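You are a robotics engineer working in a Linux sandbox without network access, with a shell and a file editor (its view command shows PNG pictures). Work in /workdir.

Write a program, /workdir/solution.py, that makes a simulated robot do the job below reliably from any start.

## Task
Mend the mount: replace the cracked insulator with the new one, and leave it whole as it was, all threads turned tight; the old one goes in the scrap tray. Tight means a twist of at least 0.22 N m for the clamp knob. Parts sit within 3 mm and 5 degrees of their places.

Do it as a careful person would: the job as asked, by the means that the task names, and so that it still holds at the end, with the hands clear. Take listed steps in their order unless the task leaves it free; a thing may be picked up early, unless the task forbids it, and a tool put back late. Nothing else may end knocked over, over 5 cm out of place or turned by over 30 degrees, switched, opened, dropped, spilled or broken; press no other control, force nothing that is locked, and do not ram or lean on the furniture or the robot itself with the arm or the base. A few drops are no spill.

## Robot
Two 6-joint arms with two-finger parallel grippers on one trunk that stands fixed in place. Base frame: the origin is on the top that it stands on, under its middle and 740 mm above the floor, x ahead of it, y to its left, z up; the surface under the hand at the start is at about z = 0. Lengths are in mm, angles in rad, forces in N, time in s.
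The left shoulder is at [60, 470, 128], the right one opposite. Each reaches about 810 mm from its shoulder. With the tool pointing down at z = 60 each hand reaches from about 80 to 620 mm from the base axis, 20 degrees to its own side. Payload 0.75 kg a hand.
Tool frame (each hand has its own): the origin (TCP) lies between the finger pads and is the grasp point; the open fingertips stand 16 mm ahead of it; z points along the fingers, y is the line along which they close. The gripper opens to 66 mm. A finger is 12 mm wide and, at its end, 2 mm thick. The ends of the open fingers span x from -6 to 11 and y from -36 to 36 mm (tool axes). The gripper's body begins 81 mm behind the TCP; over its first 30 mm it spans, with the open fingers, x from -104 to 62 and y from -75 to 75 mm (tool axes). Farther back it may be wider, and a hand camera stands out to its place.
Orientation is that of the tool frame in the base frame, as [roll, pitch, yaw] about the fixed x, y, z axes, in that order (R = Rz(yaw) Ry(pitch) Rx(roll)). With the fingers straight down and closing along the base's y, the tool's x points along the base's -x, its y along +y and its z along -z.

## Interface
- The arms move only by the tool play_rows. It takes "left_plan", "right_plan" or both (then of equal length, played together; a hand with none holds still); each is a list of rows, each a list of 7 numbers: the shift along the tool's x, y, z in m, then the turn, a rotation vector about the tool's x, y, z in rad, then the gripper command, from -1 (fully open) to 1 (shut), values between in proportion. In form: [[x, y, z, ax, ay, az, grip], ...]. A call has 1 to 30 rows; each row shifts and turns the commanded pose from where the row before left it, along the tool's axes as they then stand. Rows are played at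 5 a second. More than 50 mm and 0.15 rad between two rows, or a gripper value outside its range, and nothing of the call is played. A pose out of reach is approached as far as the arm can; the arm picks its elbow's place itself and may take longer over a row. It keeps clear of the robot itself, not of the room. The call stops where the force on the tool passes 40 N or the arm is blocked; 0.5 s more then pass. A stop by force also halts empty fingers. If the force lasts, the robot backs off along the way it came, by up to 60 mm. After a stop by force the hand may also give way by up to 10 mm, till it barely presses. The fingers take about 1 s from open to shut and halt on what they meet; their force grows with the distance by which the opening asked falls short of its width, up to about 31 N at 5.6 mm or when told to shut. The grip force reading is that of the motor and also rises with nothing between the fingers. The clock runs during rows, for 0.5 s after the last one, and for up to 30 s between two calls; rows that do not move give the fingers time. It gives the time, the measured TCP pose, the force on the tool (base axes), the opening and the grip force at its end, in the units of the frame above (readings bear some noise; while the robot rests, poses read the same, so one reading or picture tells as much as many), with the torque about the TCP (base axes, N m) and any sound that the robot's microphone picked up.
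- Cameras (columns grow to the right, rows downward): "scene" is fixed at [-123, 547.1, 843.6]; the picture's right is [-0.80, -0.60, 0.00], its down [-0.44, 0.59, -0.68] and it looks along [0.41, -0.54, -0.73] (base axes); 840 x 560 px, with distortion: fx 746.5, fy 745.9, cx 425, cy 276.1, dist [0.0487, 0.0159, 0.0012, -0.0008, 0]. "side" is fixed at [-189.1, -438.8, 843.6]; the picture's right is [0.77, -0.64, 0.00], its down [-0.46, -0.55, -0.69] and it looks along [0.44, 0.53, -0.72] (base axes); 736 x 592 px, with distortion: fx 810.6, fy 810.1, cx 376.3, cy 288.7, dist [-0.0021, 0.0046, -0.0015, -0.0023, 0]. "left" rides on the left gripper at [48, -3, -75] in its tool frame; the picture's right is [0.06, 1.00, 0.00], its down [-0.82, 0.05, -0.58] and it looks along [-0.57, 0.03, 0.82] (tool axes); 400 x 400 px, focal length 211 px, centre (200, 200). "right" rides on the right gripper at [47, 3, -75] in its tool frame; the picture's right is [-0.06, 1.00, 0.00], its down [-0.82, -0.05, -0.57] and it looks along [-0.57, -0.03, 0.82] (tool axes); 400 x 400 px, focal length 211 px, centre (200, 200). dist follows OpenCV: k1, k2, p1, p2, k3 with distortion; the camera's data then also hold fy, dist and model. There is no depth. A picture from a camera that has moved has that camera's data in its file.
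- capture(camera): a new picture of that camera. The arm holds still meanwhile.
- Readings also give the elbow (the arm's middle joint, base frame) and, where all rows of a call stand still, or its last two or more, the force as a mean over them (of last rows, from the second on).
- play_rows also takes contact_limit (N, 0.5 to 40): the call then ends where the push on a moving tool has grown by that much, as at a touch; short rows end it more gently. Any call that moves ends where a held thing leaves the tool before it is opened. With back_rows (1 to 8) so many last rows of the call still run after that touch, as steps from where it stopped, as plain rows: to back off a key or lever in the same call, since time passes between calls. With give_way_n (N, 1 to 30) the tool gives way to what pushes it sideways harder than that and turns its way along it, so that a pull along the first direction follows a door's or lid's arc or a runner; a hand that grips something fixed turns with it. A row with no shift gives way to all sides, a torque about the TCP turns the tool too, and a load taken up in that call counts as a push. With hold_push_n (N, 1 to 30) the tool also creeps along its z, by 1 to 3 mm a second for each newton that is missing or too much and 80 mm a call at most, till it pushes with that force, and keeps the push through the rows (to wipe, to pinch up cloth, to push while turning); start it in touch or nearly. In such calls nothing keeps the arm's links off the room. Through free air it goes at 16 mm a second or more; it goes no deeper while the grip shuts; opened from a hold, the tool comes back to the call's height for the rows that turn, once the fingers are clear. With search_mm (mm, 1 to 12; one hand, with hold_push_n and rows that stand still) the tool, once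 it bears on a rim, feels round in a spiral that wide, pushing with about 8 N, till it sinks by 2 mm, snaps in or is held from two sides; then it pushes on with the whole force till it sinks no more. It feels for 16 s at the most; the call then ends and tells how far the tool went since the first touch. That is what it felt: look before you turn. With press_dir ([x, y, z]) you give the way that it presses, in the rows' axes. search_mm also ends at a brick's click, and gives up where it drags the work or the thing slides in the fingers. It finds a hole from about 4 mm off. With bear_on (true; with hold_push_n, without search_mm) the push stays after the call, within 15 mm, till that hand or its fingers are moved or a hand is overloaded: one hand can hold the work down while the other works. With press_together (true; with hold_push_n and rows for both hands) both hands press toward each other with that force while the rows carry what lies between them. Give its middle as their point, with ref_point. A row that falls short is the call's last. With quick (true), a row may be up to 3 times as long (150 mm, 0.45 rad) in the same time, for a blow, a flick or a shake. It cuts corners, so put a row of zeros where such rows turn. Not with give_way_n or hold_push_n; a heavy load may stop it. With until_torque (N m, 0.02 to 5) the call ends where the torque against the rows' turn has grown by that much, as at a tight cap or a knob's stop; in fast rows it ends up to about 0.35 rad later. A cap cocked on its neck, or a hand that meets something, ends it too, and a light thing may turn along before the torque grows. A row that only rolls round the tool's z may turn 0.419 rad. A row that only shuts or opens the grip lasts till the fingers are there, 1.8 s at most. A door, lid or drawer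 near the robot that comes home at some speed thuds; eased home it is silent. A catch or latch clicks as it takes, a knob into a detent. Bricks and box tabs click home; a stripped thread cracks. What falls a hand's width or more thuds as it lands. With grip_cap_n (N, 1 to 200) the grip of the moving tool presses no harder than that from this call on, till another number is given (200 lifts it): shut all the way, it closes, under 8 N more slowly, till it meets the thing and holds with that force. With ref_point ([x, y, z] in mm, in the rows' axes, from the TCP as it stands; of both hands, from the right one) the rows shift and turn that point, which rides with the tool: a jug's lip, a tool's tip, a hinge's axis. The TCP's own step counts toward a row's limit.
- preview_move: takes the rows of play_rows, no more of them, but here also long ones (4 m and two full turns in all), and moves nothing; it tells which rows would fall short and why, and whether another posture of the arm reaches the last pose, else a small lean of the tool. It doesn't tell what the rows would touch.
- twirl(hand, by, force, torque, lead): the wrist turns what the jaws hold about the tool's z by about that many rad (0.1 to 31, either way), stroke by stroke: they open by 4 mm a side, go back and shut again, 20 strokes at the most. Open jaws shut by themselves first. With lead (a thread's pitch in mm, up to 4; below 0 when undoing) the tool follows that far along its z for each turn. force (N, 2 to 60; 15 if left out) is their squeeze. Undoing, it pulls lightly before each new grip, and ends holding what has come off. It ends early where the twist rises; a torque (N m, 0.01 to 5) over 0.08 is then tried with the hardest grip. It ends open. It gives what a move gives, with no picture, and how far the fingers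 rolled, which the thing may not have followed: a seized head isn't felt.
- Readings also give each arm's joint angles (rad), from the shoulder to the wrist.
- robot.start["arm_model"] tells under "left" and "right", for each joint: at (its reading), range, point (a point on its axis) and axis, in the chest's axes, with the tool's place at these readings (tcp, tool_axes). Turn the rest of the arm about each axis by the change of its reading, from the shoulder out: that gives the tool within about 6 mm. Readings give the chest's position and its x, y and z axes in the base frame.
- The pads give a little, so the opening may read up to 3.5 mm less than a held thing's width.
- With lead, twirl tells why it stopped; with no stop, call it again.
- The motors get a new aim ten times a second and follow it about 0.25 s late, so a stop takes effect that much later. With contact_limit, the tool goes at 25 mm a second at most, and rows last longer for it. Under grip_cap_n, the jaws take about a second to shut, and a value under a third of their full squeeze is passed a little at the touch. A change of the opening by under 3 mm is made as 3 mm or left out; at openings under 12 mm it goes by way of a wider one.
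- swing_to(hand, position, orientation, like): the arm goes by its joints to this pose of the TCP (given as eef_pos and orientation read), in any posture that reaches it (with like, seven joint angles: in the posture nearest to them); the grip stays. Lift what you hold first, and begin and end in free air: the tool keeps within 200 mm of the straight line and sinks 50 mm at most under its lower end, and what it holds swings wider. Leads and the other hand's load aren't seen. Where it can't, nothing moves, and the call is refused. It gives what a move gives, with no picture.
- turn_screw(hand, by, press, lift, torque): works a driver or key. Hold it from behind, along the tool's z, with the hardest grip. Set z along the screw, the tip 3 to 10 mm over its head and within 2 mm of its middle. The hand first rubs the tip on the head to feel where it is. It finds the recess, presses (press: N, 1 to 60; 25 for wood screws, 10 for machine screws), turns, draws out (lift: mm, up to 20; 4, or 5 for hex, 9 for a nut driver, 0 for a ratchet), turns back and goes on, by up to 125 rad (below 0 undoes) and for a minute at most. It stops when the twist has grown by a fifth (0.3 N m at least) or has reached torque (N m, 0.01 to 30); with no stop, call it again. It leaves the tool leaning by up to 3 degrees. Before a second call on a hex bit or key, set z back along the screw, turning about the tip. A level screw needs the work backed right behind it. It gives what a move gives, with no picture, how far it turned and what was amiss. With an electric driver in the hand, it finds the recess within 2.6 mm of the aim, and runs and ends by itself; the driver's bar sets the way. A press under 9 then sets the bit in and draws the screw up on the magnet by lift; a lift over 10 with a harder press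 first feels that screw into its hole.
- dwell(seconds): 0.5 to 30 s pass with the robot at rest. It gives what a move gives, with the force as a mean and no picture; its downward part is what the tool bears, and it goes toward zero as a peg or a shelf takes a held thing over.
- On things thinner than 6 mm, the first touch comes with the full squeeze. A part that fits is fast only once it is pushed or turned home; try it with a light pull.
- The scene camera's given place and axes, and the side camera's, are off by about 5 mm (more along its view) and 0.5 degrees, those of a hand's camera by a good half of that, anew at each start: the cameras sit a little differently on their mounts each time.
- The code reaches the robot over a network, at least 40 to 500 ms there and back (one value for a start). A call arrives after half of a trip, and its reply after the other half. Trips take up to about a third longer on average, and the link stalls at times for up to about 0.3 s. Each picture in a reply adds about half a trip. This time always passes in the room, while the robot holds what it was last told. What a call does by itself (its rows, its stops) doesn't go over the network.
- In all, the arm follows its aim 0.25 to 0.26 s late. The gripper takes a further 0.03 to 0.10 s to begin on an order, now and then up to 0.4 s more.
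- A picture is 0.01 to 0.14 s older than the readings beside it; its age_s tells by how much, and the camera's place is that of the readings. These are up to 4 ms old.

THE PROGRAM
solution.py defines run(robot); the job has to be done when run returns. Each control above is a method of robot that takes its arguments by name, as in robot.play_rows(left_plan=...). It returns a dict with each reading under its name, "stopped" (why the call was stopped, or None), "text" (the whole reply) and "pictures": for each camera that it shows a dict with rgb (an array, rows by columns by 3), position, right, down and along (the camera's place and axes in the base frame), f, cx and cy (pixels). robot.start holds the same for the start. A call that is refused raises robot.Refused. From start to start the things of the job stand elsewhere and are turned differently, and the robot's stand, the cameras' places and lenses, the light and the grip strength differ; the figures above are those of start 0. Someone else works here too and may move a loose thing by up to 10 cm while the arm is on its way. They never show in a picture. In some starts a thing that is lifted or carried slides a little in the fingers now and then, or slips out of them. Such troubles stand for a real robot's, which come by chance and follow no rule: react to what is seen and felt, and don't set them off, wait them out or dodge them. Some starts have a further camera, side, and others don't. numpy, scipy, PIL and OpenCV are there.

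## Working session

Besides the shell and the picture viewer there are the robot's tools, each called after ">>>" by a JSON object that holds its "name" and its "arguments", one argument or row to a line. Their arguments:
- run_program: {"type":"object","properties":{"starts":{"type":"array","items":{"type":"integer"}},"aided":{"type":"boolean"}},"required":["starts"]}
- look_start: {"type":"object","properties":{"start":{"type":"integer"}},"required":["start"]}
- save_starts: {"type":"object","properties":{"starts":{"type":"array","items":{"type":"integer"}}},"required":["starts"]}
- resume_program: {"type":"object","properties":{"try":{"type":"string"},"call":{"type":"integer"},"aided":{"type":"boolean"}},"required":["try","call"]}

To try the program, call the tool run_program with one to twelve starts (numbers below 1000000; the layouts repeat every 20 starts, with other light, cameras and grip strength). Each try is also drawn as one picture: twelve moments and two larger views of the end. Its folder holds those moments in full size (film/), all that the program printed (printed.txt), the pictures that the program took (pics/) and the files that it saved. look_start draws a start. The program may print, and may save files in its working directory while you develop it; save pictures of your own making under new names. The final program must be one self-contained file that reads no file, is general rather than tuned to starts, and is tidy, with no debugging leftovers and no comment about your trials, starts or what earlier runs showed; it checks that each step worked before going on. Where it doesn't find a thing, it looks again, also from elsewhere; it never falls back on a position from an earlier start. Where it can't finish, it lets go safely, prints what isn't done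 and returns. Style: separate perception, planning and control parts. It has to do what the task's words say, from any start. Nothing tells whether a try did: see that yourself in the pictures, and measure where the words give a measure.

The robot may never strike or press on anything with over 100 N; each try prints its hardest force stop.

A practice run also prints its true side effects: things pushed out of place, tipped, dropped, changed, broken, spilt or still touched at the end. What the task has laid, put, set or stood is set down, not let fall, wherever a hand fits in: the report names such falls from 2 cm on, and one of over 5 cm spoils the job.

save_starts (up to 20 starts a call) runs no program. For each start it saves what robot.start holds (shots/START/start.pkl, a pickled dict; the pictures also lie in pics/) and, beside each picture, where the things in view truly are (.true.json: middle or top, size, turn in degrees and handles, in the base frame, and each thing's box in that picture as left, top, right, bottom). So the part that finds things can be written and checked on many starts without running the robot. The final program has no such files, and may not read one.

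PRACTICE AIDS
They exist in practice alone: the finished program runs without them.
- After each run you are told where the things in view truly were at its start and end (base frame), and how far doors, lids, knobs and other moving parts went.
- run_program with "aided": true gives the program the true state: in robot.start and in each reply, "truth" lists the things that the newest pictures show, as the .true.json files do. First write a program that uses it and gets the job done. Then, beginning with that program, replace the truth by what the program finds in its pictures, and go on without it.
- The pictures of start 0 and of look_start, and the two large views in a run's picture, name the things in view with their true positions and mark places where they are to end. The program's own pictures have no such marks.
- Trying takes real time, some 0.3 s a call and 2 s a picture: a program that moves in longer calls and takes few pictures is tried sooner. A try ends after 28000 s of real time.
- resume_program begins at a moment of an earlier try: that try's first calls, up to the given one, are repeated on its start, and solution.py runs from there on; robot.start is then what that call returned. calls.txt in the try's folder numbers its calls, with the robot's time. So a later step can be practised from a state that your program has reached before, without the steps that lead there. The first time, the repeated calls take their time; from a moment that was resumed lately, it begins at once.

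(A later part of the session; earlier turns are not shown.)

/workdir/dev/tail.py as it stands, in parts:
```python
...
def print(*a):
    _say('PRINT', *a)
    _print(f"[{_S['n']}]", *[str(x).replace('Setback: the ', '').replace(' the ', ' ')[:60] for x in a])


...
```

>>> {"name": "run_program", "arguments": {
  "starts": [90,91,92,93,94,95,96,97,98,99]
}}

```text
start 90: the program ran to its end; ended at 1050 s after 519 calls; force stops 0; side effects: none; picture: runs/037_start90/film.png
truly, at the start (base frame, mm): insulator middle [161.0, 177.0, 23.0], turned 114.0 degrees; insulator middle [280.0, 45.0, 38.0], turned -90.0 degrees; copper feed bar middle [280.0, 100.0, 64.0], turned -90.0 degrees; electrode holder middle [280.0, 100.0, 79.0], turned -90.0 degrees; clamp knob middle [280.0, 155.0, 94.0], turned -90.0 degrees; clamp knob middle [280.0, 45.0, 94.0], turned -90.0 degrees; cracked insulator middle [280.0, 155.0, 38.0], turned -90.0 degrees; scrap tray top [137.0, -99.0, 4.0], turned -79.0 degrees; leaflet middle [591.0, 156.0, 133.0], turned -101.0 degrees
truly, at the end (base frame, mm): insulator middle [280.0, 155.0, 38.0], turned 50.0 degrees; insulator middle [280.0, 45.0, 38.0], turned -90.0 degrees; copper feed bar middle [279.0, 100.0, 64.0], turned -90.0 degrees; electrode holder middle [279.0, 100.0, 79.0], turned -90.0 degrees; clamp knob middle [280.0, 155.0, 94.0], turned 42.0 degrees; clamp knob middle [280.0, 45.0, 94.0], turned 9.0 degrees; cracked insulator middle [135.0, -100.0, 27.0], turned 45.0 degrees; scrap tray top [137.0, -98.0, 4.0], turned -79.0 degrees
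Setback: the feed bar is not where it was.
Setback: the feed bar leaves the fingers less room than it seemed.
The right knob is tight: the wrist read 0.42 N m.
The left knob is tight: the wrist read 0.43 N m.
The mount is mended, and the cracked insulator is in the scrap tray.

start 91: the program ran to its end; ended at 939 s after 412 calls; force stops 0; side effects: none; picture: runs/037_start91/film.png
truly, at the start (base frame, mm): insulator middle [209.0, 40.0, 23.0], turned -113.0 degrees; insulator middle [280.0, 45.0, 38.0], turned -90.0 degrees; copper feed bar middle [280.0, 100.0, 64.0], turned -90.0 degrees; electrode holder middle [280.0, 100.0, 79.0], turned -90.0 degrees; clamp knob middle [280.0, 155.0, 94.0], turned -90.0 degrees; clamp knob middle [280.0, 45.0, 94.0], turned -90.0 degrees; cracked insulator middle [280.0, 155.0, 38.0], turned -90.0 degrees; scrap tray top [260.0, -155.0, 4.0], turned -93.0 degrees; leaflet middle [504.0, 198.0, 133.0], turned -105.0 degrees; scrap tray middle [260.0, -155.0, 18.0], turned -93.0 degrees
truly, at the end (base frame, mm): insulator middle [279.0, 154.0, 38.0], turned 111.0 degrees; insulator middle [280.0, 45.0, 38.0], turned -90.0 degrees; copper feed bar middle [280.0, 99.0, 64.0], turned -90.0 degrees; electrode holder middle [279.0, 100.0, 79.0], turned -90.0 degrees; clamp knob middle [280.0, 155.0, 94.0], turned 32.0 degrees; clamp knob middle [280.0, 45.0, 94.0], turned -24.0 degrees; cracked insulator middle [262.0, -157.0, 27.0], turned 29.0 degrees; scrap tray top [260.0, -155.0, 4.0], turned -93.0 degrees; leaflet middle [504.0, 198.0, 133.0], turned -105.0 degrees; scrap tray middle [260.0, -155.0, 18.0], turned -93.0 degrees
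The right knob is tight: the wrist read 0.43 N m.
The left knob is tight: the wrist read 0.42 N m.
The mount is mended, and the cracked insulator is in the scrap tray.

start 92: the program ran to its end; ended at 1092 s after 448 calls; force stops 0; side effects: none; picture: runs/037_start92/film.png
truly, at the start (base frame, mm): insulator middle [230.0, 204.0, 23.0], turned 124.0 degrees; insulator middle [230.0, -5.0, 38.0], turned -90.0 degrees; copper feed bar middle [230.0, 50.0, 64.0], turned -90.0 degrees; electrode holder middle [230.0, 50.0, 79.0], turned -90.0 degrees; clamp knob middle [230.0, 105.0, 94.0], turned -90.0 degrees; clamp knob middle [230.0, -5.0, 94.0], turned -90.0 degrees; cracked insulator middle [230.0, 105.0, 38.0], turned -90.0 degrees; scrap tray top [85.0, -188.0, 4.0], turned -80.0 degrees; leaflet middle [542.0, 33.0, 133.0], turned -89.0 degrees; scrap tray middle [85.0, -188.0, 18.0], turned -80.0 degrees
truly, at the end (base frame, mm): insulator middle [229.0, 105.0, 38.0], turned 125.0 degrees; insulator middle [230.0, -5.0, 38.0], turned -90.0 degrees; copper feed bar middle [230.0, 50.0, 64.0], turned -90.0 degrees; electrode holder middle [229.0, 51.0, 79.0], turned -90.0 degrees; clamp knob middle [230.0, 105.0, 94.0], turned -144.0 degrees; clamp knob middle [230.0, -5.0, 94.0], turned -40.0 degrees; cracked insulator middle [85.0, -190.0, 27.0], turned 88.0 degrees; scrap tray top [85.0, -187.0, 4.0], turned -80.0 degrees
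The right knob is tight: the wrist read 0.42 N m.
The left knob is tight: the wrist read 0.41 N m.
The mount is mended, and the cracked insulator is in the scrap tray.

start 93: the program ran to its end; ended at 972 s after 424 calls; force stops 0; side effects: none; picture: runs/037_start93/film.png
truly, at the start (base frame, mm): insulator middle [150.0, 115.0, 23.0], turned -133.0 degrees; insulator middle [230.0, -5.0, 38.0], turned -90.0 degrees; copper feed bar middle [230.0, 50.0, 64.0], turned -90.0 degrees; electrode holder middle [230.0, 50.0, 79.0], turned -90.0 degrees; clamp knob middle [230.0, 105.0, 94.0], turned -90.0 degrees; clamp knob middle [230.0, -5.0, 94.0], turned -90.0 degrees; cracked insulator middle [230.0, 105.0, 38.0], turned -90.0 degrees; scrap tray top [162.0, -154.0, 4.0], turned -116.0 degrees; leaflet middle [481.0, -45.0, 133.0], turned -85.0 degrees; scrap tray middle [162.0, -154.0, 18.0], turned -116.0 degrees
truly, at the end (base frame, mm): insulator middle [230.0, 105.0, 38.0], turned -179.0 degrees; insulator middle [230.0, -5.0, 38.0], turned -90.0 degrees; copper feed bar middle [229.0, 50.0, 64.0], turned -90.0 degrees; electrode holder middle [230.0, 50.0, 79.0], turned -90.0 degrees; clamp knob middle [230.0, 105.0, 94.0], turned 30.0 degrees; clamp knob middle [230.0, -5.0, 94.0], turned -27.0 degrees; cracked insulator middle [160.0, -150.0, 27.0], turned 119.0 degrees; scrap tray top [162.0, -153.0, 4.0], turned -116.0 degrees; scrap tray middle [162.0, -153.0, 18.0], turned -116.0 degrees
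The right knob is tight: the wrist read 0.52 N m.
The left knob is tight: the wrist read 0.43 N m.
The mount is mended, and the cracked insulator is in the scrap tray.

start 94: the program ran to its end; ended at 1146 s after 534 calls; force stops 0; side effects: none; picture: runs/037_start94/film.png
truly, at the start (base frame, mm): insulator middle [54.0, 194.0, 23.0], turned -74.0 degrees; insulator middle [230.0, -5.0, 38.0], turned -90.0 degrees; copper feed bar middle [230.0, 50.0, 64.0], turned -90.0 degrees; electrode holder middle [230.0, 50.0, 79.0], turned -90.0 degrees; clamp knob middle [230.0, 105.0, 94.0], turned -90.0 degrees; clamp knob middle [230.0, -5.0, 94.0], turned -90.0 degrees; cracked insulator middle [230.0, 105.0, 38.0], turned -90.0 degrees; scrap tray top [189.0, -200.0, 4.0], turned -101.0 degrees; leaflet middle [440.0, -52.0, 133.0], turned -84.0 degrees; scrap tray middle [189.0, -200.0, 18.0], turned -101.0 degrees
truly, at the end (base frame, mm): insulator middle [231.0, 105.0, 38.0], turned -119.0 degrees; insulator middle [230.0, -5.0, 38.0], turned -90.0 degrees; copper feed bar middle [231.0, 49.0, 64.0], turned -90.0 degrees; electrode holder middle [229.0, 49.0, 79.0], turned -90.0 degrees; clamp knob middle [230.0, 105.0, 94.0], turned 6.0 degrees; clamp knob middle [230.0, -5.0, 94.0], turned 42.0 degrees; cracked insulator middle [189.0, -199.0, 27.0], turned -120.0 degrees; scrap tray top [189.0, -199.0, 4.0], turned -101.0 degrees; scrap tray middle [189.0, -199.0, 18.0], turned -101.0 degrees
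Setback: the right knob is not where it was.
The right knob is tight: the wrist read 0.48 N m.
The left knob is tight: the wrist read 0.44 N m.
The mount is mended, and the cracked insulator is in the scrap tray.

start 95: the program ran to its end; ended at 920 s after 448 calls; force stops 0; side effects: none; picture: runs/037_start95/film.png
truly, at the start (base frame, mm): insulator middle [259.0, 218.0, 23.0], turned -23.0 degrees; insulator middle [280.0, -55.0, 38.0], turned -90.0 degrees; copper feed bar middle [280.0, 0.0, 64.0], turned -90.0 degrees; electrode holder middle [280.0, 0.0, 79.0], turned -90.0 degrees; clamp knob middle [280.0, 55.0, 94.0], turned -90.0 degrees; clamp knob middle [280.0, -55.0, 94.0], turned -90.0 degrees; cracked insulator middle [280.0, 55.0, 38.0], turned -90.0 degrees; scrap tray top [299.0, -201.0, 4.0], turned -94.0 degrees; scrap tray middle [299.0, -201.0, 18.0], turned -94.0 degrees; leaflet middle [514.0, -103.0, 133.0], turned -90.0 degrees
truly, at the end (base frame, mm): insulator middle [280.0, 55.0, 38.0], turned -22.0 degrees; insulator middle [280.0, -55.0, 38.0], turned -90.0 degrees; copper feed bar middle [281.0, -1.0, 64.0], turned -90.0 degrees; electrode holder middle [281.0, 0.0, 79.0], turned -90.0 degrees; clamp knob middle [280.0, 55.0, 94.0], turned 6.0 degrees; clamp knob middle [280.0, -55.0, 94.0], turned -48.0 degrees; cracked insulator middle [297.0, -203.0, 27.0], turned 31.0 degrees; scrap tray top [299.0, -201.0, 4.0], turned -94.0 degrees; scrap tray middle [299.0, -201.0, 18.0], turned -94.0 degrees
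The right knob is tight: the wrist read 0.47 N m.
The left knob is tight: the wrist read 0.47 N m.
The mount is mended, and the cracked insulator is in the scrap tray.

start 96: the program ran to its end; ended at 896 s after 467 calls; force stops 0; side effects: none; picture: runs/037_start96/film.png
truly, at the start (base frame, mm): insulator middle [17.0, 242.0, 23.0], turned -141.0 degrees; insulator middle [180.0, 45.0, 38.0], turned -90.0 degrees; copper feed bar middle [180.0, 100.0, 64.0], turned -90.0 degrees; electrode holder middle [180.0, 100.0, 79.0], turned -90.0 degrees; clamp knob middle [180.0, 155.0, 94.0], turned -90.0 degrees; clamp knob middle [180.0, 45.0, 94.0], turned -90.0 degrees; cracked insulator middle [180.0, 155.0, 38.0], turned -90.0 degrees; scrap tray top [121.0, -241.0, 4.0], turned -63.0 degrees; scrap tray middle [121.0, -241.0, 18.0], turned -63.0 degrees; leaflet middle [462.0, 69.0, 133.0], turned -74.0 degrees
truly, at the end (base frame, mm): insulator middle [180.0, 154.0, 38.0], turned 163.0 degrees; insulator middle [180.0, 45.0, 38.0], turned -90.0 degrees; copper feed bar middle [180.0, 99.0, 64.0], turned -90.0 degrees; electrode holder middle [180.0, 99.0, 79.0], turned -90.0 degrees; clamp knob middle [180.0, 155.0, 94.0], turned 22.0 degrees; clamp knob middle [180.0, 45.0, 94.0], turned -21.0 degrees; cracked insulator middle [120.0, -242.0, 27.0], turned -74.0 degrees; scrap tray top [121.0, -241.0, 4.0], turned -63.0 degrees; scrap tray middle [121.0, -241.0, 18.0], turned -63.0 degrees
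Setback: the new insulator slipped out of the fingers.
The right knob is tight: the wrist read 0.44 N m.
The left knob is tight: the wrist read 0.46 N m.
The mount is mended, and the cracked insulator is in the scrap tray.

start 97: the program ran to its end; ended at 951 s after 444 calls; force stops 0; side effects: none; picture: runs/037_start97/film.png
truly, at the start (base frame, mm): insulator middle [212.0, 207.0, 23.0], turned -90.0 degrees; insulator middle [230.0, -5.0, 38.0], turned -90.0 degrees; copper feed bar middle [230.0, 50.0, 64.0], turned -90.0 degrees; electrode holder middle [230.0, 50.0, 79.0], turned -90.0 degrees; clamp knob middle [230.0, 105.0, 94.0], turned -90.0 degrees; clamp knob middle [230.0, -5.0, 94.0], turned -90.0 degrees; cracked insulator middle [230.0, 105.0, 38.0], turned -90.0 degrees; scrap tray top [112.0, -220.0, 4.0], turned -78.0 degrees; leaflet middle [434.0, 178.0, 133.0], turned -104.0 degrees; scrap tray middle [112.0, -220.0, 18.0], turned -78.0 degrees
truly, at the end (base frame, mm): insulator middle [230.0, 104.0, 38.0], turned -90.0 degrees; insulator middle [230.0, -5.0, 38.0], turned -90.0 degrees; copper feed bar middle [231.0, 50.0, 64.0], turned -90.0 degrees; electrode holder middle [231.0, 49.0, 79.0], turned -90.0 degrees; clamp knob middle [230.0, 105.0, 94.0], turned -45.0 degrees; clamp knob middle [230.0, -5.0, 94.0], turned -54.0 degrees; cracked insulator middle [113.0, -220.0, 27.0], turned -180.0 degrees; scrap tray top [112.0, -219.0, 4.0], turned -78.0 degrees; leaflet middle [434.0, 178.0, 133.0], turned -104.0 degrees; scrap tray middle [112.0, -219.0, 18.0], turned -78.0 degrees
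The right knob is tight: the wrist read 0.41 N m.
The left knob is tight: the wrist read 0.42 N m.
The mount is mended, and the cracked insulator is in the scrap tray.

start 98: the program ran to its end; ended at 996 s after 430 calls; force stops 0; side effects: none; picture: runs/037_start98/film.png
truly, at the start (base frame, mm): insulator middle [240.0, 213.0, 23.0], turned 118.0 degrees; insulator middle [230.0, -5.0, 38.0], turned -90.0 degrees; copper feed bar middle [230.0, 50.0, 64.0], turned -90.0 degrees; electrode holder middle [230.0, 50.0, 79.0], turned -90.0 degrees; clamp knob middle [230.0, 105.0, 94.0], turned -90.0 degrees; clamp knob middle [230.0, -5.0, 94.0], turned -90.0 degrees; cracked insulator middle [230.0, 105.0, 38.0], turned -90.0 degrees; scrap tray top [87.0, -187.0, 4.0], turned -91.0 degrees; leaflet middle [454.0, 107.0, 133.0], turned -90.0 degrees
truly, at the end (base frame, mm): insulator middle [230.0, 105.0, 38.0], turned 118.0 degrees; insulator middle [230.0, -5.0, 38.0], turned -90.0 degrees; copper feed bar middle [229.0, 51.0, 64.0], turned -90.0 degrees; electrode holder middle [230.0, 49.0, 79.0], turned -90.0 degrees; clamp knob middle [230.0, 105.0, 94.0], turned 49.0 degrees; clamp knob middle [230.0, -5.0, 94.0], turned -57.0 degrees; cracked insulator middle [87.0, -188.0, 27.0], turned 110.0 degrees; scrap tray top [87.0, -187.0, 4.0], turned -91.0 degrees; scrap tray middle [87.0, -187.0, 18.0], turned -91.0 degrees
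Setback: the cracked insulator slipped out of the fingers.
The right knob is tight: the wrist read 0.41 N m.
The left knob is tight: the wrist read 0.43 N m.
The mount is mended, and the cracked insulator is in the scrap tray.

start 99: the program ran to its end; ended at 873 s after 422 calls; force stops 0; side effects: none; picture: runs/037_start99/film.png
truly, at the start (base frame, mm): insulator middle [181.0, 272.0, 23.0], turned -6.0 degrees; insulator middle [130.0, -5.0, 38.0], turned -90.0 degrees; copper feed bar middle [130.0, 50.0, 64.0], turned -90.0 degrees; electrode holder middle [130.0, 50.0, 79.0], turned -90.0 degrees; clamp knob middle [130.0, 105.0, 94.0], turned -90.0 degrees; clamp knob middle [130.0, -5.0, 94.0], turned -90.0 degrees; cracked insulator middle [130.0, 105.0, 38.0], turned -90.0 degrees; scrap tray top [36.0, -259.0, 4.0], turned -72.0 degrees
truly, at the end (base frame, mm): insulator middle [130.0, 104.0, 38.0], turned 10.0 degrees; insulator middle [130.0, -5.0, 38.0], turned -90.0 degrees; copper feed bar middle [131.0, 49.0, 64.0], turned -90.0 degrees; electrode holder middle [130.0, 50.0, 79.0], turned -90.0 degrees; clamp knob middle [130.0, 105.0, 94.0], turned -129.0 degrees; clamp knob middle [130.0, -5.0, 94.0], turned 31.0 degrees; cracked insulator middle [37.0, -261.0, 27.0], turned 151.0 degrees; scrap tray top [36.0, -259.0, 4.0], turned -72.0 degrees; scrap tray middle [36.0, -259.0, 18.0], turned -72.0 degrees
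The right knob is tight: the wrist read 0.46 N m.
The left knob is tight: the wrist read 0.45 N m.
The mount is mended, and the cracked insulator is in the scrap tray.
```

```bash
cd /workdir; md5sum solution.py runs/037_start9[09]/solution.py; python -c "import solution; print('imports')"; grep -n -i "truth\|open(\|pickle\|debug\|todo\|trial run\|start [0-9]" solution.py; grep -n "print(" solution.py | cut -c1-140; python - <<'EOF'
import cv2,glob,numpy as np
ims=[]
for s in range(90,100):
    f=sorted(glob.glob(f'runs/037_start{s}/film/11_*.png'))[0]
    im=cv2.imread(f); h,w=im.shape[:2]
    im=cv2.resize(im[int(.05*h):int(.85*h),int(.1*w):int(.9*w)],(400,267),interpolation=cv2.INTER_AREA)
    cv2.putText(im,str(s),(5,22),0,.8,(0,0,255),2); ims.append(im)
ims+=[np.zeros_like(ims[0])]*2
cv2.imwrite('v/m.png',np.vstack([np.hstack(ims[k:k+4]) for k in range(0,12,4)]))
EOF
```

```text
6a43c1aa687a88d3bd9310fd82ff4bc4  solution.py
6a43c1aa687a88d3bd9310fd82ff4bc4  runs/037_start90/solution.py
6a43c1aa687a88d3bd9310fd82ff4bc4  runs/037_start99/solution.py
imports
1736:                print(f"Setback: {setback}.")
2252:        print(f"The {knob.name} is tight: the wrist read {twist:.2f} N m.")
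2333:        print("The mount is mended, and the cracked insulator is in the scrap tray.")
2335:        print(f"Stopped: {error}. Not done: {'; '.join(text for text, _ in steps)}.")
2339:            print(f"The hands could not be taken clear: {later}.")
```

View /workdir/v/m.png

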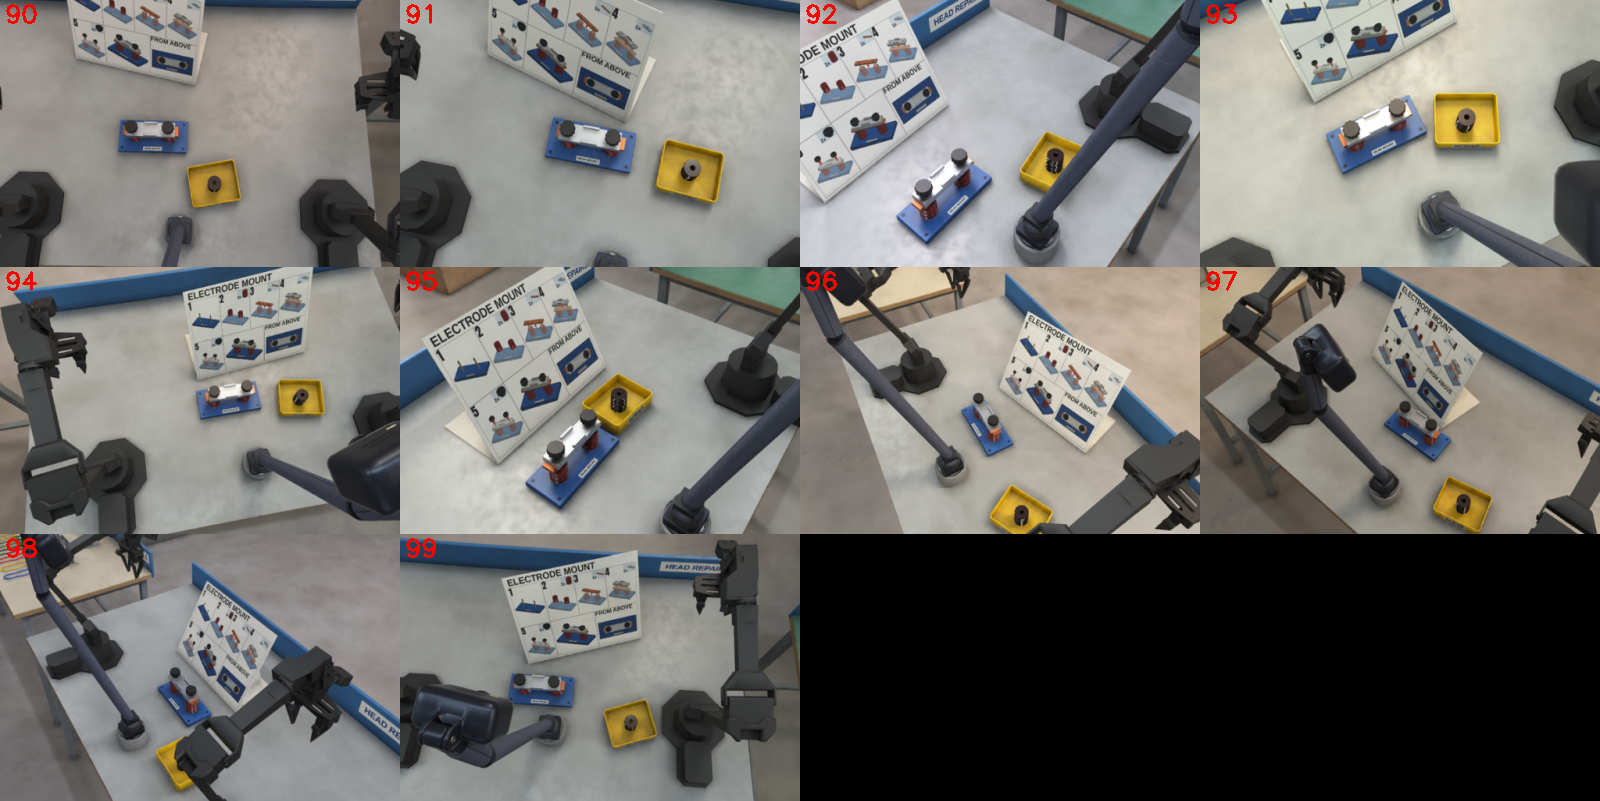

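```bash
cd /workdir && md5sum solution.py && wc -l solution.py && python -m py_compile solution.py && echo compiled && grep -nE "truth|open\(|pickle|imread|imwrite|np\.load|np\.save" solution.py | head; ls; find . -name 'solution.py' -not -path './solution.py' 2>/dev/null | sort | tail -3 | xargs -r md5sum
```

```text
6a43c1aa687a88d3bd9310fd82ff4bc4  solution.py
2339 solution.py
compiled
__pycache__
dev
pics
runs
shots
solution.py
src
start0
tools_list.py
v
6a43c1aa687a88d3bd9310fd82ff4bc4  ./runs/037_start97/solution.py
6a43c1aa687a88d3bd9310fd82ff4bc4  ./runs/037_start98/solution.py
6a43c1aa687a88d3bd9310fd82ff4bc4  ./runs/037_start99/solution.py
```

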